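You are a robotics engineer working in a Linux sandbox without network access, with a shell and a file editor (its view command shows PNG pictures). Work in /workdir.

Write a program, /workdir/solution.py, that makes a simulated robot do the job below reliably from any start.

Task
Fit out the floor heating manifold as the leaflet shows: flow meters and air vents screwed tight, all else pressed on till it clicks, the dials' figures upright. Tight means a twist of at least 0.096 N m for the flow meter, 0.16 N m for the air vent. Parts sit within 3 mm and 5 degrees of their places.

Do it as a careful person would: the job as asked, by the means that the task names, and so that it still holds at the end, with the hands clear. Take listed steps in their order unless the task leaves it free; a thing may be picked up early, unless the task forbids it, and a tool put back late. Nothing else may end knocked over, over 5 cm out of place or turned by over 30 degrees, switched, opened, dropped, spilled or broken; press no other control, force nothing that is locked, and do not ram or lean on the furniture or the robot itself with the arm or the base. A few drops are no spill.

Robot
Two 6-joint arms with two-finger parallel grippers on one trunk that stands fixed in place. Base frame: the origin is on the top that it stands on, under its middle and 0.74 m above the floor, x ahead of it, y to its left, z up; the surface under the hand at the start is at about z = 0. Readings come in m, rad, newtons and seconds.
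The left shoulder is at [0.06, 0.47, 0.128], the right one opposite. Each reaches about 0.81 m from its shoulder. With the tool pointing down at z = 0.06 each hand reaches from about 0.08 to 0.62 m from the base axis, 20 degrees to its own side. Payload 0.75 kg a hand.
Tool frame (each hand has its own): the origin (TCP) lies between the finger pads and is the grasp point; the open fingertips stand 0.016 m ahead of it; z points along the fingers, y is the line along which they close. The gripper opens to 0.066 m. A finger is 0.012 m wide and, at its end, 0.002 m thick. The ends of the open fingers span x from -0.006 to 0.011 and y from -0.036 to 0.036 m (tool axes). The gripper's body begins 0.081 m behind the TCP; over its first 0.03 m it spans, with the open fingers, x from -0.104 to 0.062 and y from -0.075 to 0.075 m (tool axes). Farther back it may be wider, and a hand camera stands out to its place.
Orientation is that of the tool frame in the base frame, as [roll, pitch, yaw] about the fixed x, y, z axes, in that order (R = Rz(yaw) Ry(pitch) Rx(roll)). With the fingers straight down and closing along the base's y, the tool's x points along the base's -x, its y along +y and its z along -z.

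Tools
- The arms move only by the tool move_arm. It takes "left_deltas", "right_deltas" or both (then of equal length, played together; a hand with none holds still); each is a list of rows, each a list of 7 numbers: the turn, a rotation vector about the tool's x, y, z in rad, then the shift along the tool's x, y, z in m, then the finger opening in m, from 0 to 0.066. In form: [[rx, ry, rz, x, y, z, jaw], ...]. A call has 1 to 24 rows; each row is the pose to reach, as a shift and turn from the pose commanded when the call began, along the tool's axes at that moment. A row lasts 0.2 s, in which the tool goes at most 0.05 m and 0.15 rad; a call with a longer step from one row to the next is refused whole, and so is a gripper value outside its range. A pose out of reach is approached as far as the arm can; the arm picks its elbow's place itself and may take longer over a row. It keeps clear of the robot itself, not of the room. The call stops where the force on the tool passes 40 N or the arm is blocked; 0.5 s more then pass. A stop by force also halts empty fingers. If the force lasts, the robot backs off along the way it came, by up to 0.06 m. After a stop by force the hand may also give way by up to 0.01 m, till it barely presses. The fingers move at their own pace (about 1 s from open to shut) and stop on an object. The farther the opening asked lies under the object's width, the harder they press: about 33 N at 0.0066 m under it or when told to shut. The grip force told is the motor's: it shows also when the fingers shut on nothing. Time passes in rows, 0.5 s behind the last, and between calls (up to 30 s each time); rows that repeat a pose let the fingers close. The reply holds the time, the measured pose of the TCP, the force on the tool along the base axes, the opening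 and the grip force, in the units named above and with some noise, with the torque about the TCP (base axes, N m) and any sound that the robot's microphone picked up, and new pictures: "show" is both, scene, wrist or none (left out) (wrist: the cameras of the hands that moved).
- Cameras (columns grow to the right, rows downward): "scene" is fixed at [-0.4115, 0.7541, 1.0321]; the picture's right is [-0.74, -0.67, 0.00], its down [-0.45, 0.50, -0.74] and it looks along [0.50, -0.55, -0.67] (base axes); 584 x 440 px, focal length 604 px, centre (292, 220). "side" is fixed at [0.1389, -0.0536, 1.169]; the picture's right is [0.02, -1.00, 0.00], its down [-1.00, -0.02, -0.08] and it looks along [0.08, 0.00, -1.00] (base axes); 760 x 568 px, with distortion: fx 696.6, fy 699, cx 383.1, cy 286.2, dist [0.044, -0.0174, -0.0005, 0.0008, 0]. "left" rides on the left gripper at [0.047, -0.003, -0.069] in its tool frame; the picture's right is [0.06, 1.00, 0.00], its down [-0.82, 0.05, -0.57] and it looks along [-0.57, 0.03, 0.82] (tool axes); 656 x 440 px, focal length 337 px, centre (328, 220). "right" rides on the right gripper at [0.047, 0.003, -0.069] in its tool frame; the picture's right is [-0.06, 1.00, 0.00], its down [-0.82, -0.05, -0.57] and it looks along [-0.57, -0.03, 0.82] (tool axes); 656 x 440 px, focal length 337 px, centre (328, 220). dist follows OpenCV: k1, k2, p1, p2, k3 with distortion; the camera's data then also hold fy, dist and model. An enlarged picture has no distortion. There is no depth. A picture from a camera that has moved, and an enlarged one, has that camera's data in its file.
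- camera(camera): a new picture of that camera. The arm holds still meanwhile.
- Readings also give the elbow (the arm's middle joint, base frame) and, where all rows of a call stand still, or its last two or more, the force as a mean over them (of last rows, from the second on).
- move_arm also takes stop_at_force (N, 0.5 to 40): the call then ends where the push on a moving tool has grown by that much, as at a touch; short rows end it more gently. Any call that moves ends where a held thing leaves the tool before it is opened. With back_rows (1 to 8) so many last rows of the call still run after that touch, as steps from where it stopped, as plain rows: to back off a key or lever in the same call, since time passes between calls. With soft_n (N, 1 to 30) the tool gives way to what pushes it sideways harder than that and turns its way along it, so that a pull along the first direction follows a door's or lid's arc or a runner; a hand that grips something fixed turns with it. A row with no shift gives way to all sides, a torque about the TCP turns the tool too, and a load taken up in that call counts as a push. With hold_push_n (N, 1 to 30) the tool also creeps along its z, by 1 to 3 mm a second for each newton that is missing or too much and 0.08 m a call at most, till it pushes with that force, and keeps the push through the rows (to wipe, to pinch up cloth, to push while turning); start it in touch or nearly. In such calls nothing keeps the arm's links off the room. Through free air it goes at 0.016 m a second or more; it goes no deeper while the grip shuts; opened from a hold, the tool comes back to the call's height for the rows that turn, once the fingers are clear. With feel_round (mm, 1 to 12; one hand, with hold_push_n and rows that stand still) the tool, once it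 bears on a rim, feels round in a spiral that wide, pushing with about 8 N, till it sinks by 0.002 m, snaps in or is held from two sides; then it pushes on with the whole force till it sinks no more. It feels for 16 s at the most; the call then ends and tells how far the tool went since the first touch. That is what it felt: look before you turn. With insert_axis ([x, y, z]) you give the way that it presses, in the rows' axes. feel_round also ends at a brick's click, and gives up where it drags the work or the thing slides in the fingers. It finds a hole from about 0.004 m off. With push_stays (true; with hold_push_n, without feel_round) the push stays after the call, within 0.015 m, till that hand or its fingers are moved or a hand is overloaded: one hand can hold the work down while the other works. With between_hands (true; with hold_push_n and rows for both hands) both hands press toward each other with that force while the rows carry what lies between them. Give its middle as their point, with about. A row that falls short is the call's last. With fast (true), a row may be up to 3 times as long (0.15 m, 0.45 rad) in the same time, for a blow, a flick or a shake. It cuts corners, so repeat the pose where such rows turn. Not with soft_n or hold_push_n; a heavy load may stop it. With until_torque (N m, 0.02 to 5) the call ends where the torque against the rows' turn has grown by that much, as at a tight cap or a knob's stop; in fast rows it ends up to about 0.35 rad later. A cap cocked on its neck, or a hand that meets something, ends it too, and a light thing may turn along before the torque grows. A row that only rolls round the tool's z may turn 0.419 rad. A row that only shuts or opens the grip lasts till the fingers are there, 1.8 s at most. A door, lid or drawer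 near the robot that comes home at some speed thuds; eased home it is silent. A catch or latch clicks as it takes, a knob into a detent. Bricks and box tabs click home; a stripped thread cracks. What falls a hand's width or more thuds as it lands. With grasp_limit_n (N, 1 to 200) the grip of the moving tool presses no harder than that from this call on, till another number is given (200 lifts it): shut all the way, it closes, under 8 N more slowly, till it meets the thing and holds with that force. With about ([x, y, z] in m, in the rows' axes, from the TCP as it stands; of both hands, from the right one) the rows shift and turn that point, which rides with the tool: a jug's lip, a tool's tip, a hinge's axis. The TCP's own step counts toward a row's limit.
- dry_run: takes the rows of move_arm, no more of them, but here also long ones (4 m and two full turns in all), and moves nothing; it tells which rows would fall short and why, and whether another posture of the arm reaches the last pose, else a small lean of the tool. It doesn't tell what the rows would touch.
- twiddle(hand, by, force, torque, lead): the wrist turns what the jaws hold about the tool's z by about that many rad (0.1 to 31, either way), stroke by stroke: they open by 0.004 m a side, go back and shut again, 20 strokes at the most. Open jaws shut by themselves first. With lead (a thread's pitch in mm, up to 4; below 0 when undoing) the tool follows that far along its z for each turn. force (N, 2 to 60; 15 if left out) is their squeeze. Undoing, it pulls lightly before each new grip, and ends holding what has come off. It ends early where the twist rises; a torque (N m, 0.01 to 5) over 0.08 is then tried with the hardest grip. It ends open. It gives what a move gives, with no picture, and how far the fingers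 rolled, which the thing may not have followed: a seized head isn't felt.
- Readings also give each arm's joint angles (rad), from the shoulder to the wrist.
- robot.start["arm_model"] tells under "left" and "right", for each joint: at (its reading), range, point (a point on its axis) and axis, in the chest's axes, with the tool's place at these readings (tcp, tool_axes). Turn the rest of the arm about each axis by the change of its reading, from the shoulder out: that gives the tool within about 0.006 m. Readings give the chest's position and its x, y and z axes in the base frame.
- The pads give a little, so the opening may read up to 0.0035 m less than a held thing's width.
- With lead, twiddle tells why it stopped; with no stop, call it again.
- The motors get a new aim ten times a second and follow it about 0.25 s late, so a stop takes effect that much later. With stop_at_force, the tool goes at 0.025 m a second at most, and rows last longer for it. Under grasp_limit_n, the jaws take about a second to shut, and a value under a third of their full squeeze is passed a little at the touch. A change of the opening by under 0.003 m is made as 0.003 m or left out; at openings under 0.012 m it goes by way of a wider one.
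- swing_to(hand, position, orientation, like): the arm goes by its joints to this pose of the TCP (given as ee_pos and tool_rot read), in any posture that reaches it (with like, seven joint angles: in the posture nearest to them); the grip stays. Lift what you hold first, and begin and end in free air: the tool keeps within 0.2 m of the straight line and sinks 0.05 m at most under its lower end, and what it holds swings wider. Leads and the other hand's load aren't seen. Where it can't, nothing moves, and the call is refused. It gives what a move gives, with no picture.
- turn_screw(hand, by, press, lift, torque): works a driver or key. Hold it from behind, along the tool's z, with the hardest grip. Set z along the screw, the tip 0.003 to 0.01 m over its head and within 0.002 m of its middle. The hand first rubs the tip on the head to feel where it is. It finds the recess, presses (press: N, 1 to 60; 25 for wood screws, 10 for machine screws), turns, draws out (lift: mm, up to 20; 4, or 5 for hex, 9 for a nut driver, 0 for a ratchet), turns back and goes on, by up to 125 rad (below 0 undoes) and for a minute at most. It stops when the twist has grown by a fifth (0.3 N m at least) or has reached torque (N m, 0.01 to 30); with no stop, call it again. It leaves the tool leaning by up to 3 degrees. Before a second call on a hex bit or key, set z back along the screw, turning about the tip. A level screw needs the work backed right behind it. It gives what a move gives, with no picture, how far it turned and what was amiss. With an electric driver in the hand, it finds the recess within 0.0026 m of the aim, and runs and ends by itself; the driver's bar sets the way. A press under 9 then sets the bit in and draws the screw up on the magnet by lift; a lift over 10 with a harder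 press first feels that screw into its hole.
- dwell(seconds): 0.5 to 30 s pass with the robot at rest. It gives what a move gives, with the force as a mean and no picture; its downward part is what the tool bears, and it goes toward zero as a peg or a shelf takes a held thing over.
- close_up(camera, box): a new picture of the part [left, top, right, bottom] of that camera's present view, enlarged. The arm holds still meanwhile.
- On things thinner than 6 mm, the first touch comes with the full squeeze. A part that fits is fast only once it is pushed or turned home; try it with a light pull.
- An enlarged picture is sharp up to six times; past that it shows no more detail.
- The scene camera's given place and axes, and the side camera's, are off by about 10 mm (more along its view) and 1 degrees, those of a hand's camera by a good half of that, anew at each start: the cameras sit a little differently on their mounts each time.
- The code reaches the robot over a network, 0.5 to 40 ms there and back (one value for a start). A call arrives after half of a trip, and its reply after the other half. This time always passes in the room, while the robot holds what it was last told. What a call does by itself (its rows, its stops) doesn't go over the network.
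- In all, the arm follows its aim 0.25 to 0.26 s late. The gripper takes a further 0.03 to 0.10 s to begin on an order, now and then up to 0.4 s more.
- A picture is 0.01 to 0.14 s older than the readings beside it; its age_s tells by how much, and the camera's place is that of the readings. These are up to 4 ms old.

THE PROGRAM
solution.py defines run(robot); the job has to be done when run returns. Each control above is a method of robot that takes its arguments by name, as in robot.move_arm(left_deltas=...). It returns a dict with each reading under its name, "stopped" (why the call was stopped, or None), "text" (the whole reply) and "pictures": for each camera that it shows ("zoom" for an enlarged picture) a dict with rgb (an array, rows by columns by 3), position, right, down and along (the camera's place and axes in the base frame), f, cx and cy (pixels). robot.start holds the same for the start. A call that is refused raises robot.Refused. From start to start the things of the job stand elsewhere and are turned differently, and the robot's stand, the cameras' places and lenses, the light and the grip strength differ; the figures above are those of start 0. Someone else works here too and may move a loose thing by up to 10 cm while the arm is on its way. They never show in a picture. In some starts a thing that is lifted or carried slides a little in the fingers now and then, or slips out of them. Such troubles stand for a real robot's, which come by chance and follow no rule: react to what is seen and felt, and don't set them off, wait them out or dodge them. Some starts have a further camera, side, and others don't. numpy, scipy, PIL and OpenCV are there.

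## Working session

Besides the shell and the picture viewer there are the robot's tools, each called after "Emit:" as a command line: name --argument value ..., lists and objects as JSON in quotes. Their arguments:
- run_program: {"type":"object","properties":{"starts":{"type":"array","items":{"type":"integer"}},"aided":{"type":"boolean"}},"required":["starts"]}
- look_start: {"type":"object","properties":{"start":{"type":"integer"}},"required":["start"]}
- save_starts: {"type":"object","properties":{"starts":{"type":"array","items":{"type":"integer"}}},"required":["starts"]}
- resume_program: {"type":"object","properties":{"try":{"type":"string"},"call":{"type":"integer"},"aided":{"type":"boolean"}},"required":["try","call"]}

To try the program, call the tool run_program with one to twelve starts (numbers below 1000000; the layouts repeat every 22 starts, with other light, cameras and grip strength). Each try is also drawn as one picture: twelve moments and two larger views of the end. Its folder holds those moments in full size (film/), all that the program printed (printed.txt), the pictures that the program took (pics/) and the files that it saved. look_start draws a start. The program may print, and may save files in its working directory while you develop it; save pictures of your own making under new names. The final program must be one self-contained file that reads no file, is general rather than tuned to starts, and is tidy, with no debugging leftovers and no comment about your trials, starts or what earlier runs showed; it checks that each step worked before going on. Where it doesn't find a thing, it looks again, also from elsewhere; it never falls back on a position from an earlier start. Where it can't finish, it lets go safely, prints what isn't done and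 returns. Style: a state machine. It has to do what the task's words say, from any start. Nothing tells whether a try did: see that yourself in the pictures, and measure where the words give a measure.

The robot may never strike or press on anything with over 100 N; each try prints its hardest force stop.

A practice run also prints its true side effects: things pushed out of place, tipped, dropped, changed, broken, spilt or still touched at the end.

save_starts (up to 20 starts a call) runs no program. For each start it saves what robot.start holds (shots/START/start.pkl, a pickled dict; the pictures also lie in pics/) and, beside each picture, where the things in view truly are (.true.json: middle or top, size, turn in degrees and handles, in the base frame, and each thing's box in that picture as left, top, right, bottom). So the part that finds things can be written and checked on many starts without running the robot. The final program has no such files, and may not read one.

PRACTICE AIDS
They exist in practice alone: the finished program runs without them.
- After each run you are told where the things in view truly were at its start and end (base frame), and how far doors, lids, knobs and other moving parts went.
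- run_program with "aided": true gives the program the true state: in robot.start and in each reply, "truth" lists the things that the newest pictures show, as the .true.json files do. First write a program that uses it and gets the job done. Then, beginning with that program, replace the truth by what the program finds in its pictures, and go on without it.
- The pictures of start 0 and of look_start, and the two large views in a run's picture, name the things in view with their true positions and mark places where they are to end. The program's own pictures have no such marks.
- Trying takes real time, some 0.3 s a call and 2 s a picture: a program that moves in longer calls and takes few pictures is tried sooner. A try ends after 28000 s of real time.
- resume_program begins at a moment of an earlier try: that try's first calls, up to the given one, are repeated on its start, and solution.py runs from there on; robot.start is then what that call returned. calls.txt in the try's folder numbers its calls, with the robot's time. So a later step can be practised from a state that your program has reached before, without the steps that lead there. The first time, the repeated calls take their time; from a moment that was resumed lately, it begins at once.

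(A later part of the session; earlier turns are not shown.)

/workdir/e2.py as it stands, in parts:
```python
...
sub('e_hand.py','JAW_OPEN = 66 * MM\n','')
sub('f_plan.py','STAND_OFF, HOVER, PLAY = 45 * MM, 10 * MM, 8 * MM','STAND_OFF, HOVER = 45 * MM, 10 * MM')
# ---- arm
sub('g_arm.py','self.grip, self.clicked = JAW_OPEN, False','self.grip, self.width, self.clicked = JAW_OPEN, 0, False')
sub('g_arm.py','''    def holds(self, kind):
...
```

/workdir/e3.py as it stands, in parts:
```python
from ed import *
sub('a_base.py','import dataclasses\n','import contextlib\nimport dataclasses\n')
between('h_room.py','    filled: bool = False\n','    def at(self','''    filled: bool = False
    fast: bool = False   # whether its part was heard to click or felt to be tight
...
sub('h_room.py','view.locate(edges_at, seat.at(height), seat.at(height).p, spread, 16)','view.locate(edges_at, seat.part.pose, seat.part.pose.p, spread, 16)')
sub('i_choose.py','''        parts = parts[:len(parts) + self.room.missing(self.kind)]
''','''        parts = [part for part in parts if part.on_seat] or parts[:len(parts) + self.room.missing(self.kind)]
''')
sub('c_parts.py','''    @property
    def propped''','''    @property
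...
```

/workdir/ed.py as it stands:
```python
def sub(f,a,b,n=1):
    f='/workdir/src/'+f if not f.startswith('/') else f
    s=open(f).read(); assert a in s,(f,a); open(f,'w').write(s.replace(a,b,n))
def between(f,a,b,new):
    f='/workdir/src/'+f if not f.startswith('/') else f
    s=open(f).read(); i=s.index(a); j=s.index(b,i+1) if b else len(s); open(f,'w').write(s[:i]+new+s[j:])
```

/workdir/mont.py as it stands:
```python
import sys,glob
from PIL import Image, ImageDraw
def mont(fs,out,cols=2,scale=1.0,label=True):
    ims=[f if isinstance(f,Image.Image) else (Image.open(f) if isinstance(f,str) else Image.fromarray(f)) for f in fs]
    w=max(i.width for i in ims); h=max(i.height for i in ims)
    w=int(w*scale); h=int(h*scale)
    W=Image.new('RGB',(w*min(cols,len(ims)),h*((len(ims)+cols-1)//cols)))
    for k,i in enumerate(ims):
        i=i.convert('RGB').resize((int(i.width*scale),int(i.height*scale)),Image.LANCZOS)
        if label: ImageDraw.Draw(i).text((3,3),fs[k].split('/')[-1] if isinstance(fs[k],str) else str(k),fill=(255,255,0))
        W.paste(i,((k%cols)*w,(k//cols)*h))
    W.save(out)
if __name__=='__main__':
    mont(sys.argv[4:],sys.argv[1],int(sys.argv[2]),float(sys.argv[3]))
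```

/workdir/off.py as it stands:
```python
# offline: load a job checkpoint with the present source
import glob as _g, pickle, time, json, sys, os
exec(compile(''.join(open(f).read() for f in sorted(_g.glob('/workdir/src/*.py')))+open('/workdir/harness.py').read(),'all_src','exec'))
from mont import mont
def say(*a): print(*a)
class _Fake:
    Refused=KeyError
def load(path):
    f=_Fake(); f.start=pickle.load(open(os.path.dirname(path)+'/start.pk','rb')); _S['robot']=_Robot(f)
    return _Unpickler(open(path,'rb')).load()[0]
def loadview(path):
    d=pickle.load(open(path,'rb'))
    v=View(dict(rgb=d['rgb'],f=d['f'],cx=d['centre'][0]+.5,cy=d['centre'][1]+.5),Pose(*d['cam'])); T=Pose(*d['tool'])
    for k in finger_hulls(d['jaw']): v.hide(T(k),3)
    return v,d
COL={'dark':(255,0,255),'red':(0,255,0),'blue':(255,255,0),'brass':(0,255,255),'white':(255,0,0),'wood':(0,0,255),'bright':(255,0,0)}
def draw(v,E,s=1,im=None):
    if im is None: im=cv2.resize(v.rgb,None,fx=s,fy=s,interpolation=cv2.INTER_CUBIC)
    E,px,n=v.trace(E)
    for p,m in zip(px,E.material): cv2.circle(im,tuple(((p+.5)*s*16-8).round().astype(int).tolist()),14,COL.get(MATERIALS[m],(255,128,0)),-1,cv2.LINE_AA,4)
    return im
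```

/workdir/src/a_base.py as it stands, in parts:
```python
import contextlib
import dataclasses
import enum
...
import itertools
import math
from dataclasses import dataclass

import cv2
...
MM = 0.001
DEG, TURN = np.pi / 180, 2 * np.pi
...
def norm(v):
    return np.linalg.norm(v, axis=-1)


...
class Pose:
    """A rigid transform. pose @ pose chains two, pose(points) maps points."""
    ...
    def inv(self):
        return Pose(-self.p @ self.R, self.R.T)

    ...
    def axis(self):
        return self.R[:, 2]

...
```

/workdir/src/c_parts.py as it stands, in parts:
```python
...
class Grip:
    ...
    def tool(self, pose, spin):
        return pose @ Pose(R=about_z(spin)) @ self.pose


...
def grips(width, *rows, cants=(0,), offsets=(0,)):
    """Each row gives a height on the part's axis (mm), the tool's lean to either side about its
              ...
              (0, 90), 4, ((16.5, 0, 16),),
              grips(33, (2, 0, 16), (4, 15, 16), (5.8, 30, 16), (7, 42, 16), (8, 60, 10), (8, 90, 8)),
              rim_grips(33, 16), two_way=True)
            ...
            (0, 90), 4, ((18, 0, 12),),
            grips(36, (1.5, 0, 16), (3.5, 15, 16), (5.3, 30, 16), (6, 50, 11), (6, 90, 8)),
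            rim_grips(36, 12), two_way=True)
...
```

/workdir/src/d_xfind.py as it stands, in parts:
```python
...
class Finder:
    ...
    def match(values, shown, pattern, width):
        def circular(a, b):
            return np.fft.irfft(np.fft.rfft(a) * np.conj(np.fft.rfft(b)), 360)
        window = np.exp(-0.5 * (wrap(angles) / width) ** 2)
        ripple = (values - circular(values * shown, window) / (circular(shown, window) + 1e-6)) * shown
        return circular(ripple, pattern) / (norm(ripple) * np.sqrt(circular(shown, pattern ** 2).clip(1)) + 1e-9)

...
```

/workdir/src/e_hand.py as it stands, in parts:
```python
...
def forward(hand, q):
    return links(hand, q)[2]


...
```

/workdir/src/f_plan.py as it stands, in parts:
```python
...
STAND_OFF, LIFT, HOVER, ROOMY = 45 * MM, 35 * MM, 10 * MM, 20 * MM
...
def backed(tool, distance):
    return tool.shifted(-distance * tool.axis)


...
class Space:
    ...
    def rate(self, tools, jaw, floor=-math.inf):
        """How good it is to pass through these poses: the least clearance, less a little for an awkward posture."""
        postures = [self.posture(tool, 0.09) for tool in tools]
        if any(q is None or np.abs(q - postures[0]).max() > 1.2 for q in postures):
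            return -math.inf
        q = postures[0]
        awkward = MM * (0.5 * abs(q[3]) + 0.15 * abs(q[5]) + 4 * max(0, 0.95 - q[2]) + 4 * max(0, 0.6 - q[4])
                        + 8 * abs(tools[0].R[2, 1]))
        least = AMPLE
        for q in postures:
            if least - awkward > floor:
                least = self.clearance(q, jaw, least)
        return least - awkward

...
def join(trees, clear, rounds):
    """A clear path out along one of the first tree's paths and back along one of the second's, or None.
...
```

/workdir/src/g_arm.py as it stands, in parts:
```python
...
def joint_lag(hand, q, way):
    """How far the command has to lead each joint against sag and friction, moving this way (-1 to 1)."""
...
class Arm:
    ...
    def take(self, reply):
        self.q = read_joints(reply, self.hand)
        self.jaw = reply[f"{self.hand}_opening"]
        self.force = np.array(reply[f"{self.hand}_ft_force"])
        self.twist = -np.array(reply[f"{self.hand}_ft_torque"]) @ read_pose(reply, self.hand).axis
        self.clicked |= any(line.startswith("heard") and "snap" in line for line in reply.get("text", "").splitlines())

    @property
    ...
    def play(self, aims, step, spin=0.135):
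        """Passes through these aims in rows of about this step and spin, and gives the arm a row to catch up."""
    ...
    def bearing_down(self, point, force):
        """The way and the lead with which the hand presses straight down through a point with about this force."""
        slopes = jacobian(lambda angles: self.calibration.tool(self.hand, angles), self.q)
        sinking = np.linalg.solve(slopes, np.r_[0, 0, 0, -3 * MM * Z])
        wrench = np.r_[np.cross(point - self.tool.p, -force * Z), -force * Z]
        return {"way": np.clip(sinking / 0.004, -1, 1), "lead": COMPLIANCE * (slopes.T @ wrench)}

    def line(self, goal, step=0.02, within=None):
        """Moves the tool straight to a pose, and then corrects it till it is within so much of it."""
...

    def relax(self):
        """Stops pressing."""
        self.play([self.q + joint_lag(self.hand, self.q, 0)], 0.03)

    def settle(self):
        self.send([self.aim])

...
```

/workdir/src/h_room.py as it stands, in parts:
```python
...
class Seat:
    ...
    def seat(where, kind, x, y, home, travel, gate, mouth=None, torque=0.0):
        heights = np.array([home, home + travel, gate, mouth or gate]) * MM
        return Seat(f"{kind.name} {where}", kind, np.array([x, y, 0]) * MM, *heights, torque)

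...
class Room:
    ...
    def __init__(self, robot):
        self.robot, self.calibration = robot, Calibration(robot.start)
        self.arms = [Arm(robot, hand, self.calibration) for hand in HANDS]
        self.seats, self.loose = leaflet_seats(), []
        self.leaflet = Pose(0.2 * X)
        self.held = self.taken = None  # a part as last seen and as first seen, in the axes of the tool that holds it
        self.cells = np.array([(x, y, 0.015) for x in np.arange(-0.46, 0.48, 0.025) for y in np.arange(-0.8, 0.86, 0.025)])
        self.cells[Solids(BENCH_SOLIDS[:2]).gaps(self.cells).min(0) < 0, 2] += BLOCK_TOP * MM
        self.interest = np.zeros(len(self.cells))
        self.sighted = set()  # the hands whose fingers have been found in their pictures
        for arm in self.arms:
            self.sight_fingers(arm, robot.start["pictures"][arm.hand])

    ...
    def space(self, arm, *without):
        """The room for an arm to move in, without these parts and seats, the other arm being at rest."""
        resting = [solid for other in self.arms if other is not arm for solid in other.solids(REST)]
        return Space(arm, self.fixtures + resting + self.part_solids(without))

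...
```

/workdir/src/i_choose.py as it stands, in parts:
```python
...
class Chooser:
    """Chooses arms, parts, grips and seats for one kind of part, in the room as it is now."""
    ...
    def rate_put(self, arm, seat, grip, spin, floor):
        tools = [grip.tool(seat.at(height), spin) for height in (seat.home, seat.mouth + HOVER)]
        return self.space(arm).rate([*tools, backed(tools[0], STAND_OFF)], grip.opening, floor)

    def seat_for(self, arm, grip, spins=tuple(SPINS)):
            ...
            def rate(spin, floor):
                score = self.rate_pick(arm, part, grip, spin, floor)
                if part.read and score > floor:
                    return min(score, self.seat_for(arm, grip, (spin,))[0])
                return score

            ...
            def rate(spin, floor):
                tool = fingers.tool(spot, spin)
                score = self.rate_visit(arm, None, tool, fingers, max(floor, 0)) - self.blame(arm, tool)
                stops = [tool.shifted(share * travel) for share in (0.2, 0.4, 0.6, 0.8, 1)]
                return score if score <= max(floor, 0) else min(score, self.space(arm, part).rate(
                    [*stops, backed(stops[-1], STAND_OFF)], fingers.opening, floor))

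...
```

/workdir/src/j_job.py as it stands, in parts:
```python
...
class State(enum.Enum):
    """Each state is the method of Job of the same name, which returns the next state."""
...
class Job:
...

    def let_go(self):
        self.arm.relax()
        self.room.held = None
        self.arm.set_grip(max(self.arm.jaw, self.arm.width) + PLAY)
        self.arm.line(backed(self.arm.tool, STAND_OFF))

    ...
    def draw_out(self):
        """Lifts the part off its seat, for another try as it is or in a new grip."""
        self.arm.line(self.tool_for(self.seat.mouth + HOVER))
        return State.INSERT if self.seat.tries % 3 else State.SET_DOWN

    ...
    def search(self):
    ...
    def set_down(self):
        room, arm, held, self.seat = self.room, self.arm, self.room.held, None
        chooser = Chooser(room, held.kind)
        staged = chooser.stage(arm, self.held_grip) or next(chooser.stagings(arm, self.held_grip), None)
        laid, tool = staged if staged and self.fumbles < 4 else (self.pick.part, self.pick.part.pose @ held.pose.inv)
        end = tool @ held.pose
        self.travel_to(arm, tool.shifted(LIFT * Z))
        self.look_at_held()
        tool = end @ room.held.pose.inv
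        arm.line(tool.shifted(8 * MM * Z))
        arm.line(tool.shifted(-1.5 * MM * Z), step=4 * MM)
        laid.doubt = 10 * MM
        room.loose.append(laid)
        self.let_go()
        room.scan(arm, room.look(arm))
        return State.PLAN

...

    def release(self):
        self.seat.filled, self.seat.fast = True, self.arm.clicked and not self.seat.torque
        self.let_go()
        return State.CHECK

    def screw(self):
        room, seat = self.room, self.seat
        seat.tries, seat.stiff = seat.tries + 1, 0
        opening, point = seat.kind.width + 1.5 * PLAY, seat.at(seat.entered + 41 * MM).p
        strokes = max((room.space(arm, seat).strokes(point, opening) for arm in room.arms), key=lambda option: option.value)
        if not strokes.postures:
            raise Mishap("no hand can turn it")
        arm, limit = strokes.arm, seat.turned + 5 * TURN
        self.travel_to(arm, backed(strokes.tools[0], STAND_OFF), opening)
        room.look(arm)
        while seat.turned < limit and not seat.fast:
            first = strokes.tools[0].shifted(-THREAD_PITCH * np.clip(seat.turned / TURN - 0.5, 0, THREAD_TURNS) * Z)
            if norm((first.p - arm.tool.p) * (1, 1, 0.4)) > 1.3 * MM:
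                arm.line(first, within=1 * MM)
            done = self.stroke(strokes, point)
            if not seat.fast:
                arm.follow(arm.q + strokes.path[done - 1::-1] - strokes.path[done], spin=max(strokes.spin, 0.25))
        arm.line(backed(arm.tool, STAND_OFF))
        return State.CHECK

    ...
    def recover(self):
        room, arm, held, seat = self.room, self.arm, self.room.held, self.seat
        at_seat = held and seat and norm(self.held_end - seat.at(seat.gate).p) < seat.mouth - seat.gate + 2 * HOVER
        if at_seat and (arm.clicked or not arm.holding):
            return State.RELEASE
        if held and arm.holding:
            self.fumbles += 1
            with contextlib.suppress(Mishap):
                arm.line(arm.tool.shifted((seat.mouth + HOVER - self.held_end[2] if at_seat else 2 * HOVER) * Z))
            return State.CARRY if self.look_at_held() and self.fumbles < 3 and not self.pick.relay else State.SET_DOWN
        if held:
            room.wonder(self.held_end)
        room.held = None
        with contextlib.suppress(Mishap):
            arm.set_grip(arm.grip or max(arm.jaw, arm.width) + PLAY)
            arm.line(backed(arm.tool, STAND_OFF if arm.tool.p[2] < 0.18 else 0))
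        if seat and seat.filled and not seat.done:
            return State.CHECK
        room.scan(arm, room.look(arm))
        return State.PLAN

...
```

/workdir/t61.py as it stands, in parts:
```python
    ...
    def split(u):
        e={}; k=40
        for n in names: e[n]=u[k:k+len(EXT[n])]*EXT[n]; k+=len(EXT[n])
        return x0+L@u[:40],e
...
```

```bash
cd /workdir && awk '$1>=1281 && $1<=1400' runs/035_start1/dev.txt | grep -v "look \|line z\|scan" | cut -c1-150 | head -42; grep -n "ring" runs/035_start1/dev.txt | grep "INSERT\|seated"| cut -c1-120; echo; python3 - <<'E'
import glob,re,collections
# force reading at snap per kind
for run in ('034','035'):
  for d in sorted(glob.glob('/workdir/runs/%s_start*'%run)):
    L=open(d+'/dev.txt').read().split('\n'); kind=None; out=collections.defaultdict(list); last=0
    for i,l in enumerate(L):
        m=re.search(r'INSERT (\w+ \w+)',l)
        if m: kind=m[1][-4:]; last=0
        m=re.search(r'press (\d+) .* F \[(.*)\]',l)
        if m: last=int(m[1])
        if 'heard: snap' in l:
            m=re.search(r'press (\d+) ',L[i+1]); out[kind].append(int(m[1]) if m else -last)
    print(d[-7:],dict(out))
E
```

```text
1281 #967       ! move_arm ['stopped in row 2 (right hand): the force on the tool passed its limit at 41 N (the readings are from after the stop); the
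1281 #967 !! Could not press the part till it clicks: stopped: stopped in row 2 (right hand): the force on the tool passed its limit at 41 N (the read
1281 #967 RECOVER 
1283 #970     held True 0.83/0.93 113 slid [ 1.3  0.8  0.  -0.2  0.3 -0.4] mid [2.8 0.1 9.8] lean 2.3 0.2 jaw 34.8
1283 #970 SET_DOWN 
1288 #974     held True 0.93/1.00 113 slid [ 1.2 -0.8 -0.   0.2  0.3 -0.4] mid [2.8 0.1 9.8] lean 2.4 0.3 jaw 34.8
1294 #981 PLAN 
1294 #981   pick ('right', 'adapter ring [ -97. -284.    6.] tilt 0 d1.0', 'lean -0 w36 ', 'spin 30', 'score 3.9')
1294 #981 APPROACH 
1299 #984 GRASP 
1309 #994     held True 0.99/0.98 110 slid [-0.1 -0.6  6.5  0.1  0.1 -0.2] mid [ 3.   0.  10.3] lean 1.0 0.1 jaw 34.0
1309 #994 CARRY 
1313 #997     held True 0.97/0.97 111 slid [ 0.2 -0.3 -0.   0.1  0.1 -0.1] mid [ 3.  -0.  10.3] lean 1.2 0.1 jaw 34.0
1313 #997 INSERT adapter ring 4
1314 #1000     held True 0.90/0.91 110 slid [ 0.1 -0.2 -0.   0.1  0.  -0.1] mid [ 3.   0.  10.3] lean 1.2 0.1 jaw 34.0
1319 #1004       sink off [-0.  0.] rim +0.0 depth 8.6 at [0.2 0.5] F [0.7 0.1 2.1]
1319 #1004 PRESS 
1321 #1005       press 18 z 99.8 [ 0.2 -0.   0.1 -0.3 -0.3 -1.4] F [-0.6  0.7 12.9]
1322 #1006       ! move_arm ['heard: snap']
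1322 #1006       press 30 z 98.4 [ 0.1  0.1  0.2 -0.1 -0.1 -1.2] F [-1.1  0.7 21.7]
1322 #1006 RELEASE 
1325 #1009 CHECK 
1326 #1011     seated adapter ring 4 True 0.72 119 [-3.3  4.4  0.   0.1 -0.  -0.2]
1326 #1011 PLAN 
1326 #1011   pick ('left', 'adapter ring [-235.   76.    6.] tilt 0 d0.9', 'lean -0 w36 ', 'spin 310', 'score 3.9')
1326 #1011 APPROACH 
1333 #1015 GRASP 
1343 #1025     held True 0.97/0.97 117 slid [-0.4 -0.6  0.   0.1 -0.1 -0.2] mid [ 3. -0. 10.] lean 1.0 -0.0 jaw 34.8
1343 #1025 CARRY 
1346 #1028     held True 0.95/0.94 115 slid [ 0.1 -0.5 -6.6  0.1 -0.1 -0.1] mid [ 3. -0. 10.] lean 1.1 -0.2 jaw 34.8
1346 #1028 INSERT adapter ring 1
1349 #1032     held True 0.93/0.95 114 slid [-0.2  0.   6.6  0.  -0.1 -0.1] mid [ 2.9 -0.  10. ] lean 1.1 -0.2 jaw 34.8
1358 #1039       sink off [0. 0.] rim +0.0 depth 9.1 at [ 0.3 -0.3] F [-1.3  3.9  2.9]
1358 #1039 PRESS 
1360 #1040       press 18 z 99.3 [-0.1 -0.3 -0.4 -0.1  0.1 -0.3] F [-2.7  3.2 10.9]
1362 #1041       ! move_arm ['heard: snap']
1362 #1041       press 30 z 99.0 [-0.1 -0.3 -0.4 -0.2  0.3 -1.1] F [-0.7 -0.6 21.4]
1362 #1041 RELEASE 
1363 #1042       ! move_arm ['heard: pop']
1365 #1044 CHECK 
1366 #1046     seated adapter ring 1 True 0.65 120 [ 3.4  2.1 -0.   0.1 -0.2  0.8]
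1366 #1046 PLAN 
494:1163 #859 INSERT adapter ring 1
511:1193 #886 INSERT adapter ring 2
526:1218 #908 INSERT adapter ring 2
544:1243 #932 INSERT adapter ring 3
559:1266 #954 INSERT adapter ring 3
593:1313 #997 INSERT adapter ring 4
604:1326 #1011     seated adapter ring 4 True 0.72 119 [-3.3  4.4  0.   0.1 -0.  -0.2]
618:1346 #1028 INSERT adapter ring 1
630:1366 #1046     seated adapter ring 1 True 0.65 120 [ 3.4  2.1 -0.   0.1 -0.2  0.8]
644:1387 #1062 INSERT adapter ring 2
655:1404 #1079     seated adapter ring 2 True 0.65 120 [-4.2  3.   0.  -0.1 -0.2 -0. ]
669:1424 #1095 INSERT adapter ring 3
680:1443 #1113     seated adapter ring 3 True 0.62 120 [-3.5  3.1  0.   0.   0.1 -0.2]

_start0 {'llar': [42, 30, 30, 30], 'ring': [30, 30, 54, 42], 'ator': [54, 54, 30, 30], 'dial': [42, 54]}
_start1 {'llar': [30, 42, 30, 30]}
start10 {'llar': [30, 30, 42, 42], 'ring': [42, 30, 30, 30], 'ator': [42, 42, 30, 42], 'dial': [42, 54]}
start11 {'llar': [42, 42, 30, 42], 'ring': [54, 42, 42, 30], 'ator': [54, 30, 30, 42], 'dial': [54, 54]}
_start2 {'llar': [30, 18, 30, 30], 'ring': [42, 30, 30, 18], 'ator': [53, 42, 30, 30], 'dial': [42, 54]}
_start3 {'llar': [30, 42, 42, 42], 'ring': [42, 42, 30, 54], 'ator': [42, 30, 54, 54], 'dial': [54, 42]}
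_start4 {'llar': [30, 30, 42, 42], 'ring': [42, 42, 42, 54], 'ator': [30, 42, 42, 30], 'dial': [42, 54, -54]}
_start5 {'llar': [42, 30, 42, 42], 'ring': [42, 42, 30, 18], 'ator': [42, 42, 42, 42], 'dial': [52, 42]}
_start6 {'llar': [42, 30, 30, 42], 'ring': [42, 42, 30, 42], 'ator': [54, 42, 30, 42], 'dial': [54, 42]}
_start7 {'llar': [30, 18, 30, 30]}
_start8 {'llar': [42, 30, 30, 54], 'ring': [54, 30, 54, 42], 'ator': [42, 42, 42]}
_start9 {'llar': [42, 42, 42, 30], 'ring': [30, 30, 30, 30], 'ator': [30, 42, 30, 30], 'dial': [52, 54]}
_start1 {'llar': [30, 42, 42, 30], 'ring': [30, 30, 30, 30], 'ator': [60, 42, 30, 30], 'dial': [54, 42]}
start12 {'llar': [30, 42, 30, 42], 'ring': [30, 30, 42, 51], 'ator': [42, 42, 42, 30], 'dial': [42, 42]}
start13 {'llar': [30, 42, 30, 30], 'ring': [42, 42, 30, 30], 'ator': [42, 30, 30, 30], 'dial': [54, 54]}
start14 {'llar': [42, 30, 42, 42], 'ring': [42, 30, 30, 30], 'ator': [30, 30, 42, 42], 'dial': [53, 54]}
start15 {'llar': [30, 42, 42]}
start16 {'llar': [42, 30, 30, 30], 'ring': [53, 42, 42, 30], 'ator': [42, 30, 42, 42], 'dial': [54, 42]}
start17 {'llar': [42, 30, 30, 54], 'ring': [42, 30, 42, 42], 'ator': [54, 42, 42, 30], 'dial': [30, 42, 30]}
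start18 {'llar': [30, 18, 18, 30], 'ring': [42, 30, 30, 30], 'ator': [42, 30, 42, 30], 'dial': [42, 30]}
start19 {'llar': [42, 42, 42, 18], 'ring': [30, 30, 42, 30], 'ator': [42, 42, 42, 42], 'dial': [42, 42]}
start20 {'llar': [30, 42, 30, 42], 'ring': [42, 30, 30, 30], 'ator': [30, 42, 42, 42], 'dial': [54, 42]}
start21 {'llar': [30, 30, 42, 42], 'ring': [42, 30, 42, 30], 'ator': [42, 30, 42, 30], 'dial': [42, 54]}
_start7 {'llar': [42, 18, 42, 30], 'ring': [30, 42, 30, 18], 'ator': [30, 30, 30, 30], 'dial': [30, 42]}
```

```bash
cd /workdir && grep -h -o "heard: [a-z, ]*" runs/03[45]_start*/dev.txt | sort | uniq -c; grep -n -B4 -A6 "pop" runs/03[45]_start*/dev.txt | grep -v "look " | cut -c1-190 | sed 's/dev.txt//; s/runs.//' | head -70; grep -c pop runs/0[0-3]*/dev.txt runs/0[0-3]*/printed.txt 2>/dev/null | grep -v ":0"
```

```text
      5 heard: pop
    303 heard: snap
      1 heard: snap, snap
      5 heard: thud
034_start4/-830-1692 #1280       press 42 z 92.6 [ 0.2  0.2  0.2 -0.1 -0.1 -2.7] F [ 2.5 -2.9 24.5]
034_start4/-831-1693 #1281       ! move_arm ['heard: snap']
034_start4/-832-1693 #1281       press 54 z 89.9 [ 0.3  0.3  0.2  0.7  0.2 -3.4] F [ 4.2 -4.  30.6]
034_start4/-833-1693 #1281 RELEASE 
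034_start4/:834:1695 #1283       ! move_arm ['heard: pop']
034_start4/-835-1696 #1284       ! move_arm ['heard: snap']
034_start4/-836-1696 #1284 CHECK 
034_start4/-838-1697 #1286     seated blue dial on the return bar True 0.92 177 [-0.7  1.1  0.   0.1  0.1 -1.2]
034_start4/-839-1697 #1286     dial 0.0
034_start4/-840-1697 #1286 PLAN 
--
035_start1/-623-1360 #1040       press 18 z 99.3 [-0.1 -0.3 -0.4 -0.1  0.1 -0.3] F [-2.7  3.2 10.9]
035_start1/-624-1362 #1041       ! move_arm ['heard: snap']
035_start1/-625-1362 #1041       press 30 z 99.0 [-0.1 -0.3 -0.4 -0.2  0.3 -1.1] F [-0.7 -0.6 21.4]
035_start1/-626-1362 #1041 RELEASE 
035_start1/:627:1363 #1042       ! move_arm ['heard: pop']
035_start1/-628-1365 #1044 CHECK 
035_start1/-630-1366 #1046     seated adapter ring 1 True 0.65 120 [ 3.4  2.1 -0.   0.1 -0.2  0.8]
035_start1/-631-1366 #1046 PLAN 
035_start1/-632-1366 #1046   pick ('right', 'adapter ring [ 152. -188.    6.] tilt 0 d5.6', 'lean -0 w36 ', 'spin 30', 'score 4.0')
035_start1/-633-1366 #1046 APPROACH 
--
035_start17/-855-1697 #1266     scan missing [0, 0, 0, 0, 0, 0, 0] interest 24 + ['red dial [ 50. 138. 118.] tilt 0 d0.8'] - ['red dial [181. 409.  18.] tilt 0 d0.7']
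035_start17/-856-1697 #1266 GRASP 
035_start17/-858-1704 #1271       line z 134.1 [ 1.1 -0.6 -1.6] F [-0.2 -0.2  2.2]
035_start17/:859:1708 #1273       ! move_arm ['heard: pop']
035_start17/-861-1708 #1275     held True 0.78/0.81 111 slid [-0.6  0.2  0.  -0.2 -0.4  0.2] mid [ 2.4 -0.4 12.5] lean -1.7 -0.2 jaw 38.2
035_start17/-862-1708 #1275     dial 118.1
035_start17/-863-1708 #1275 CARRY 
035_start17/-865-1713 #1278     held True 0.74/0.80 113 slid [ 0.7 -0.3 -7.2  0.1  0.5  0.2] mid [ 2.6 -0.3 12.3] lean -2.1 -0.2 jaw 38.2
--
035_start20/-623-1294 #999       press 18 z 99.7 [ 0.  -0.1  0.2 -0.1  0.1 -1. ] F [-3.2 -3.3 14.2]
035_start20/-624-1295 #1000       ! move_arm ['heard: snap']
035_start20/-625-1295 #1000       press 30 z 98.7 [-0.1 -0.1  0.3 -0.2  0.  -0.8] F [-1.5 -1.2 27.1]
035_start20/-626-1295 #1000 RELEASE 
035_start20/:627:1296 #1001       ! move_arm ['heard: pop']
035_start20/-628-1298 #1003 CHECK 
035_start20/-630-1299 #1005     seated adapter ring 4 True 0.74 120 [-4.4  3.9 -0.  -0.1  0.1 -0.4]
035_start20/-631-1299 #1005 PLAN 
035_start20/-632-1299 #1005   pick ('right', 'valve actuator [-178. -175.   26.] tilt 0 d10.2', 'lean -0 w44 ', 'spin 60', 'score 6.0')
035_start20/-633-1299 #1005 APPROACH 
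--
035_start21/-554-1156 #883       press 18 z 99.6 [ 0.2 -0.1  0.1 -0.3 -0.  -0.9] F [ 0.  -0.9 15.6]
035_start21/-555-1157 #884       ! move_arm ['heard: snap']
035_start21/-556-1157 #884       press 30 z 98.7 [ 0.1 -0.   0.2 -0.1 -0.3 -0.7] F [-1.9 -2.2 20. ]
035_start21/-557-1157 #884 RELEASE 
035_start21/:558:1159 #886       ! move_arm ['heard: pop']
035_start21/-559-1160 #887 CHECK 
035_start21/-561-1161 #889     seated adapter ring 2 True 0.73 122 [-4.3  3.9 -0.  -0.2 -0.  -0.4]
035_start21/-562-1161 #889 PLAN 
035_start21/-563-1161 #889   pick ('right', 'adapter ring [-162.  -16.    6.] tilt 0 d3.5', 'lean -0 w36 ', 'spin 70', 'score 3.9')
035_start21/-564-1161 #889 APPROACH 
runs/034_start4/dev.txt:1
runs/035_start1/dev.txt:1
runs/035_start17/dev.txt:1
runs/035_start20/dev.txt:1
runs/035_start21/dev.txt:1
```

```bash
cd /workdir && grep -n -B12 -A2 "snap, snap" runs/03[45]_start*/dev.txt | grep "INSERT\|snap" | cut -c1-140; cat > t73.py <<'E'
exec(open('off.py').read())
import re
np.set_printoptions(precision=1,suppress=True)
def moves(d):
    M={}
    with open(d+'/moves.pk','rb') as f:
        while True:
            try: m=pickle.load(f); M[m[0]]=m
            except EOFError: return M
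rows=[]
for d in sorted(_g.glob('runs/03[45]_start*')):
    M=moves(d); L=open(d+'/dev.txt').read().split('\n'); kind=None
    for i,l in enumerate(L):
        m=re.search(r'INSERT (\w+ \w+)',l)
        if m: kind=m[1][-4:]
        m=re.match(r'\d+ #(\d+) RELEASE',l)
        if m and 'snap' in ''.join(L[i-2:i]):
            n=int(m[1]); pop='pop' in ''.join(L[i:i+3]); P=[forward(M[k][2],M[k][4]).p*1e3 for k in range(n,n+3)]
            rows.append((kind,pop,M[n][5][2],M[n+1][5][2],P[1][2]-P[0][2],norm((P[1]-P[0])[:2]),M[n+2][5][2],P[2][2]-P[1][2],norm((P[2]-P[1])[:2])))
            if pop: print(d[-12:],kind,[(M[k][5],(forward(M[k][2],M[k][4]).p*1e3-P[0])) for k in range(n,n+3)])
for k in ('llar','ring','ator','dial'):
    A=np.array([r[2:] for r in rows if r[0]==k]); print(k,len(A),'Fz0 Fz1 dz1 dxy1 Fz2 dz2 dxy2\n  mean',A.mean(0),'\n  min ',A.min(0),'\n  max ',A.max(0))
E
python3 t73.py
```

```text
runs/035_start1/dev.txt-694-1466 #1131 INSERT valve actuator 1
runs/035_start1/dev.txt:703:1484 #1144       ! move_arm ['heard: snap, snap']
s/034_start4 dial [(array([ 4.2, -4. , 30.6]), array([0., 0., 0.])), (array([ 2.1, -2.5, -7.1]), array([-0.2, -0.2, -0. ])), (array([0.2, 1.5, 1.3]), array([0.3, 1.8, 1. ]))]
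s/035_start1 ring [(array([-0.7, -0.6, 21.4]), array([0., 0., 0.])), (array([-3.8,  7.2, -1.6]), array([ 0.1, -0.4,  1.5])), (array([ 2.4, -3.1,  1.1]), array([ 0.3, -0.8,  1.4]))]
/035_start20 ring [(array([-1.5, -1.2, 27.1]), array([0., 0., 0.])), (array([-3. , -2.1, -1.2]), array([-0. , -0. ,  0.3])), (array([0.4, 0.1, 0.3]), array([0.3, 0.7, 0.2]))]
/035_start21 ring [(array([-1.9, -2.2, 20. ]), array([0., 0., 0.])), (array([2.4, 4.2, 2.1]), array([0.1, 0. , 0.3])), (array([2. , 6. , 2.3]), array([-2.9,  2.1,  0.2]))]
llar 95 Fz0 Fz1 dz1 dxy1 Fz2 dz2 dxy2
  mean [21.6 -2.7  0.2  0.2 -0.4  0.1  0.4] 
  min  [10.2 -9.8 -0.2  0.  -2.7 -2.7  0. ] 
  max  [35.3  3.2  0.9  0.7  2.4  1.1  1.2]
ring 84 Fz0 Fz1 dz1 dxy1 Fz2 dz2 dxy2
  mean [23.9 -1.1  0.1  0.2 -0.1  0.   0.6] 
  min  [15.3 -9.1 -0.2  0.  -2.5 -2.3  0. ] 
  max  [35.9  5.7  1.5  0.6  2.3  1.7  3.7]
ator 83 Fz0 Fz1 dz1 dxy1 Fz2 dz2 dxy2
  mean [25.2 -2.2  0.1  0.2 -0.5  0.1  0.3] 
  min  [16.3 -8.5 -0.7  0.  -2.9 -1.1  0. ] 
  max  [37.1  5.1  0.7  0.7  1.2  2.4  1.4]
dial 41 Fz0 Fz1 dz1 dxy1 Fz2 dz2 dxy2
  mean [26.2 -2.4  0.   0.2 -0.4  0.2  0.5] 
  min  [15.2 -8.5 -0.7  0.  -2.8 -1.3  0. ] 
  max  [37.2  7.   0.5  0.5  1.9  2.4  2.1]
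```

```bash
cd /workdir && cat > t74.py <<'E'
exec(open('off.py').read())
import re
np.set_printoptions(precision=1,suppress=True)
out={}
for d in sorted(_g.glob('runs/03[45]_start*')):
    L=open(d+'/dev.txt').read().split('\n')
    for i,l in enumerate(L):
        m=re.match(r'\d+ #(\d+) INSERT (locking|adapter)',l)
        if not m: continue
        h=next(x for x in L[i:] if ' held ' in x); n=int(re.match(r'\d+ #(\d+)',h)[1])
        v=pickle.load(open(d+'/v%04d.pk'%n,'rb')); H=Pose(*v['held'][1:]); w=v['jaw']/2
        tips=np.array([[x*MM,s*w,.016] for x in(-.5,9.5) for s in(1,-1)]); z=H.inv(tips)[:,2].min()*1e3
        j=next(k for k in range(i+1,len(L)) if re.search('RELEASE|RECOVER|INSERT|SET_DOWN',L[k]))
        pr=[int(re.search(r'press (\d+)',x)[1]) for x in L[i:j] if 'press' in x and '!!' not in x]
        out.setdefault(m[2],[]).append((round(z,1),round(np.arccos(-H.axis[2])/DEG),max(pr or [0]),'RELEASE' in L[j],'pop' in ''.join(L[j:j+3]),v['hand'][0]))
for k,A in out.items():
    A.sort(); print(k,len(A),'median',A[len(A)//2][0]); print(' '.join('%.1f/%d/%d%s%s%s'%(a[0],a[1],a[2],a[5],'' if a[3] else 'FAIL','POP'*a[4]) for a in (A if k=='adapter' else A[:12]+[a for a in A if not a[3]])))
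E
python3 t74.py
```

```text
locking 95 median 2.7
0.4/2/42r 0.4/2/54l 0.6/2/30l 0.6/2/30r 0.6/2/42r 0.7/2/30r 0.7/2/42r 0.8/2/30r 0.8/2/42r 0.8/2/42r 0.9/2/30r 0.9/2/42r
adapter 90 median 0.5
-0.5/1/30r -0.5/2/42l -0.5/2/50rFAIL -0.5/2/55rFAIL -0.5/2/56rFAIL -0.5/2/59rFAIL -0.4/1/18r -0.4/1/30r -0.4/1/30r -0.4/1/30r -0.4/1/42r -0.4/1/42r -0.3/1/18r -0.3/1/30r -0.3/1/42r -0.3/2/42rFAIL -0.2/1/30r -0.2/1/30rPOP -0.2/1/42r -0.2/1/42r -0.1/1/30r -0.1/1/30r -0.1/1/30lPOP -0.1/1/30rPOP -0.1/1/42l -0.1/1/47rFAIL 0.0/1/42r 0.1/1/30r 0.1/1/42l 0.1/13/30r 0.2/1/30r 0.2/1/30r 0.2/1/30r 0.2/1/30r 0.2/1/30r 0.2/1/54r 0.3/1/30r 0.3/1/30r 0.3/1/30r 0.3/16/18r 0.4/1/30r 0.4/1/30r 0.4/2/42l 0.4/2/42r 0.5/1/30r 0.5/13/30r 0.6/1/30r 0.6/1/30r 0.6/1/42r 0.6/1/42r 0.6/1/42r 0.6/1/42r 0.6/1/42r 0.6/1/42r 0.7/1/42r 0.8/1/30r 0.8/1/30r 0.8/1/42r 0.8/1/42r 0.8/1/42r 0.9/1/30r 0.9/1/42r 0.9/1/53r 0.9/1/54r 1.0/1/42r 1.1/1/42r 1.2/1/42l 1.2/1/42r 1.3/1/30r 1.4/15/30r 1.5/1/42r 1.6/1/30r 1.7/1/54r 1.8/1/30r 1.8/1/30r 1.8/16/51r 1.9/1/30r 1.9/1/54l 1.9/2/42r 2.0/1/30r 2.0/1/30r 2.0/1/30r 2.1/1/42r 2.3/1/30r 2.5/1/42r 2.9/14/30r 3.0/1/42r 3.3/13/30r 5.3/15/54r 6.9/1/54r
```

```bash
cd /workdir && cat > /tmp/e4.py <<'E'
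exec(open('/workdir/ed.py').read())
sub('c_parts.py','grips(36, (1.5, 0, 16), (3.5, 15, 16), (5.3, 30, 16), (6, 50, 11), (6, 90, 8))','grips(36, (3.2, 0, 16), (5, 15, 16), (6.5, 30, 16), (6, 50, 11), (6, 90, 8))')
sub('c_parts.py','grips(33, (2, 0, 16), (4, 15, 16), (5.8, 30, 16),','grips(33, (3.2, 0, 16), (4.8, 15, 16), (6.2, 30, 16),')
sub('g_arm.py','''        self.clicked |= any(line.startswith("heard") and "snap" in line for line in reply.get("text", "").splitlines())
''','''        for sound in re.findall("snap|pop", " ".join(re.findall("heard:.*", reply.get("text", "")))):
            self.clicked = sound == "snap"
''')
sub('a_base.py','import math\n','import math\nimport re\n')
sub('a_base.py','import contextlib\n','import collections\nimport contextlib\n')
between('g_arm.py','    def relax(self):','    def settle','''    def relax(self, force=0):
        """Stops pressing, but for this force."""
        self.play([self.q + joint_lag(self.hand, self.q, 0) + self.bearing_down(self.tool.p, force)["lead"]], 0.03)

''')
sub('j_job.py','''    def let_go(self):
        self.arm.relax()
''','''    def let_go(self, force=0):
        self.arm.relax(force)
''')
between('j_job.py','    def release(self):','    def screw','''    def release(self):
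        self.seat.filled = True
        self.let_go(10)
        self.seat.fast = self.arm.clicked and not self.seat.torque
        return State.CHECK

''')
sub('j_job.py','''        return State.INSERT if self.seat.tries % 3 else State.SET_DOWN''','''        self.fumbles += 1
        return State.INSERT if self.fumbles < 3 else State.SET_DOWN''')
# anti-loop and reach margin
sub('h_room.py','''        self.sighted = set()''','''        self.setbacks = collections.Counter()  # how often an arm and a grip have not got a part into its seat
        self.sighted = set()''')
sub('i_choose.py','''        return self.space(arm).rate([*tools, backed(tools[0], STAND_OFF)], grip.opening, floor)
''','''        blame = 2.5 * MM * self.room.setbacks[arm, grip]
        return self.space(arm).rate([*tools, backed(tools[0], STAND_OFF)], grip.opening, floor + blame) - blame
''')
sub('j_job.py','''        chooser = Chooser(room, held.kind)
        staged =''','''        room.setbacks[arm, self.pick.grip] += not self.pick.relay
        chooser = Chooser(room, held.kind)
        staged =''')
sub('f_plan.py','''        q = postures[0]
        awkward = MM * (0.5 * abs(q[3]) + 0.15 * abs(q[5]) + 4 * max(0, 0.95 - q[2]) + 4 * max(0, 0.6 - q[4])
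                        + 8 * abs(tools[0].R[2, 1]))
''','''        q, elbow = postures[0], min(q[2] for q in postures)
        awkward = MM * (0.5 * abs(q[3]) + 0.15 * abs(q[5]) + 4 * max(0, 0.95 - q[2]) + 4 * max(0, 0.6 - q[4])
                        + 35 * max(0, 0.75 - elbow) + 8 * abs(tools[0].R[2, 1]))
''')
E
python3 /tmp/e4.py; grep "pick\|scan" runs/035_start12/dev.txt | awk '/pick None/{n++; getline; if(n%4==1) print substr($0,1,210); next} /pick/{print substr($0,1,130)}' | head -60
```

```text
25 #21   pick ('left', 'flow meter [-147.  224.   11.] tilt 96 d10.9', 'lean -60 w16 ', 'spin 0', 'score 4.1')
141 #102   pick ('left', 'flow meter [128.  68.  11.] tilt 96 d9.5', 'lean -110 w16 relay', 'spin 10', 'score 1.7')
172 #125   pick ('right', 'flow meter [-238. -124.   11.] tilt 96 d0.9', 'lean 50 w16 ', 'spin 200', 'score 4.9')
292 #213   pick ('left', 'flow meter [ 54. 209.  11.] tilt 96 d4.6', 'lean -0 w62 relay', 'spin 100', 'score 2.1')
327 #239   pick ('right', 'flow meter [-218. -110.   11.] tilt 96 d1.1', 'lean -60 w16 ', 'spin 0', 'score 5.0')
440 #323     scan missing [1, 0, 0, 1, 2, 1, 0] interest 667 + ['valve actuator [-152. -284.   26.] tilt 0 d8.3'] - ['flow meter [-218. -108.   11.] tilt 96 d1.0']
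474 #338     scan missing [1, 0, 0, 1, 1, 1, 0] interest 270 + [] - []
490 #345   pick ('left', 'flow meter [-153.  339.   11.] tilt 96 d5.9', 'lean 60 w16 ', 'spin 180', 'score 5.3')
654 #459   pick ('right', 'locking collar [ -27. -256.    8.] tilt 0 d4.8', 'lean -0 w33 ', 'spin 30', 'score 5.0')
699 #498   pick ('right', 'locking collar [  69. -390.    8.] tilt 0 d9.4', 'lean -15 w33 ', 'spin 50', 'score 5.7')
739 #533   pick ('left', 'locking collar [166. -48.   8.] tilt 0 d6.2', 'lean -30 w33 ', 'spin 270', 'score 5.3')
780 #569   pick ('right', 'locking collar [ 179. -220.    8.] tilt 0 d6.5', 'lean -0 w33 relay', 'spin 60', 'score 5.9')
814 #595   pick ('left', 'locking collar [-237. -124.    8.] tilt 0 d0.9', 'lean -0 w33 ', 'spin 340', 'score 5.0')
827 #602   pick ('right', 'locking collar [-311. -155.    8.] tilt 0 d6.8', 'lean -15 w33 relay', 'spin 50', 'score 4.0')
863 #629   pick ('left', 'locking collar [-236. -126.    8.] tilt 0 d1.0', 'lean -0 w33 ', 'spin 300', 'score 5.0')
909 #666   pick ('left', 'air vent [-169.   45.   15.] tilt 90 d3.6', 'lean 72 w30 ', 'spin 180', 'score 5.0')
1022 #746   pick ('left', 'air vent [139. 180.  15.] tilt 90 d9.3', 'lean -110 w30 relay', 'spin 0', 'score 5.5')
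1056 #772   pick ('right', 'air vent [-210.   43.   15.] tilt 90 d0.9', 'lean 60 w30 ', 'spin 190', 'score 5.2')
1276 #938   pick ('right', 'adapter ring [ -71. -327.    6.] tilt 0 d12.1', 'lean -0 w36 ', 'spin 50', 'score 3.9')
1314 #973   pick ('right', 'adapter ring [ 114. -453.    6.] tilt 0 d1.2', 'lean -0 w36 ', 'spin 10', 'score 3.8')
1352 #1007   pick ('left', 'adapter ring [-186.  -39.    6.] tilt 0 d1.2', 'lean -0 w36 ', 'spin 310', 'score 3.9')
1360 #1011   pick ('left', 'adapter ring [-187.  -41.    6.] tilt 0 d0.9', 'lean -0 w36 ', 'spin 220', 'score 3.9')
1399 #1049     scan missing [0, 0, 0, 1, 1, 0, 0] interest 138 + [] - ['adapter ring [-187.  -41.    6.] tilt 0 d0.9']
1421 #1063     scan missing [0, 0, 0, 1, 1, 0, 0] interest 68 + [] - []
1450 #1078     scan missing [0, 0, 0, 1, 1, 0, 0] interest 30 + [] - []
1474 #1091     scan missing [0, 0, 0, 1, 1, 0, 0] interest 13 + [] - []
1480 #1095   pick ('right', 'adapter ring [  27. -517.    6.] tilt 0 d8.4', 'lean 15 w36 ', 'spin 350', 'score 3.5')
1530 #1133   pick ('right', 'valve actuator [-153. -281.   26.] tilt 0 d2.5', 'lean -0 w44 ', 'spin 70', 'score 6.0')
1566 #1166   pick ('right', 'valve actuator [  40. -254.   26.] tilt 0 d2.2', 'lean -0 w44 ', 'spin 40', 'score 6.0')
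1601 #1197   pick ('right', 'valve actuator [ 153. -374.   26.] tilt 0 d5.1', 'lean -15 w44 ', 'spin 20', 'score 6.0')
1663 #1242     scan missing [0, 0, 0, 0, 1, 0, 0] interest 467 + [] - []
1692 #1255     scan missing [0, 0, 0, 0, 1, 0, 0] interest 232 + [] - []
1726 #1270     scan missing [0, 0, 0, 0, 1, 0, 0] interest 106 + [] - []
1740 #1277   pick ('right', 'valve actuator [-124. -445.   26.] tilt 0 d7.0', 'lean -30 w44 ', 'spin 180', 'score 5.5')
1759 #1286     scan missing [0, 0, 0, 0, 0, 0, 0] interest 77 + ['valve actuator [-124. -444.   26.] tilt 0 d6.6'] - []
1759 #1286   pick ('right', 'valve actuator [-124. -444.   26.] tilt 0 d6.6', 'lean -30 w44 ', 'spin 180', 'score 4.0')
1774 #1295   pick ('right', 'valve actuator [-124. -444.   26.] tilt 0 d6.6', 'lean -30 w44 ', 'spin 240', 'score 2.6')
1795 #1304     scan missing [0, 0, 0, 0, 1, 0, 0] interest 75 + [] - []
1813 #1312   pick ('right', 'valve actuator [-124. -444.   26.] tilt 0 d8.0', 'lean -30 w44 ', 'spin 180', 'score 2.5')
1832 #1322     scan missing [0, 0, 0, 0, 0, 0, 0] interest 64 + ['valve actuator [-125. -444.   26.] tilt 0 d7.3'] - []
1832 #1322   pick ('right', 'valve actuator [-125. -444.   26.] tilt 0 d7.3', 'lean -30 w44 ', 'spin 180', 'score 1.0')
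1854 #1334   pick ('right', 'valve actuator [-124. -445.   26.] tilt 0 d8.1', 'lean -0 w44 relay', 'spin 20', 'score 4.5')
1884 #1357   pick ('left', 'valve actuator [-186.  -26.   26.] tilt 0 d1.0', 'lean -0 w44 ', 'spin 240', 'score 6.0')
1924 #1391   pick ('left', 'red dial [ 20. 436.  18.] tilt 0 d6.2', 'lean -0 w40 ', 'spin 0', 'score 6.0')
1928 #1394   pick ('left', 'red dial [ 17. 436.  18.] tilt 0 d1.0', 'lean -0 w40 ', 'spin 280', 'score 5.9')
1969 #1430   pick ('left', 'blue dial [240. 290.  18.] tilt 0 d5.5', 'lean -0 w40 ', 'spin 340', 'score 6.0')
1973 #1433   pick ('left', 'blue dial [239. 289.  18.] tilt 0 d1.0', 'lean -0 w40 ', 'spin 50', 'score 5.7')
```

```bash
cd /workdir && awk '$1>=1736 && $1<=1860' runs/035_start12/dev.txt | grep -v "PLAN\|look" | cut -c1-170 | head -30; cd runs/035_start12; python3 ../../mont.py ../../v/a.png 3 0.7 $(ls o12[789]*_scan.jpg o130*_scan.jpg | sed -n 3,11p)
```

```text
1740 #1277     scan missing [0, 0, 0, 0, 0, 0, 0] interest 61 + ['valve actuator [-124. -445.   26.] tilt 0 d7.0'] - []
1740 #1277   pick ('right', 'valve actuator [-124. -445.   26.] tilt 0 d7.0', 'lean -30 w44 ', 'spin 180', 'score 5.5')
1740 #1277 APPROACH 
1749 #1280     scan missing [0, 0, 0, 0, 1, 0, 0] interest 319 + [] - ['valve actuator [-124. -445.   26.] tilt 0 d7.0']
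1749 #1280   pick None
1749 #1280 SEARCH 
1753 #1283     scan missing [0, 0, 0, 0, 1, 0, 0] interest 124 + [] - []
1753 #1283   pick None
1753 #1283 SEARCH 
1759 #1286     scan missing [0, 0, 0, 0, 0, 0, 0] interest 77 + ['valve actuator [-124. -444.   26.] tilt 0 d6.6'] - []
1759 #1286   pick ('right', 'valve actuator [-124. -444.   26.] tilt 0 d6.6', 'lean -30 w44 ', 'spin 180', 'score 4.0')
1759 #1286 APPROACH 
1765 #1289     scan missing [0, 0, 0, 0, 1, 0, 0] interest 320 + [] - ['valve actuator [-124. -444.   26.] tilt 0 d6.6']
1765 #1289   pick None
1765 #1289 SEARCH 
1769 #1292     scan missing [0, 0, 0, 0, 1, 0, 0] interest 124 + [] - []
1769 #1292   pick None
1769 #1292 SEARCH 
1774 #1295     scan missing [0, 0, 0, 0, 0, 0, 0] interest 77 + ['valve actuator [-124. -444.   26.] tilt 0 d6.6'] - []
1774 #1295   pick ('right', 'valve actuator [-124. -444.   26.] tilt 0 d6.6', 'lean -30 w44 ', 'spin 240', 'score 2.6')
1774 #1295 APPROACH 
1784 #1298     scan missing [0, 0, 0, 0, 1, 0, 0] interest 331 + [] - ['valve actuator [-124. -444.   26.] tilt 0 d6.6']
1784 #1298   pick None
1784 #1298 SEARCH 
1784 #1298     route pace 0.6 1
1790 #1301     scan missing [0, 0, 0, 0, 1, 0, 0] interest 119 + [] - []
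1790 #1301   pick None
1790 #1301 SEARCH 
1795 #1304     scan missing [0, 0, 0, 0, 1, 0, 0] interest 75 + [] - []
1795 #1304   pick None
```

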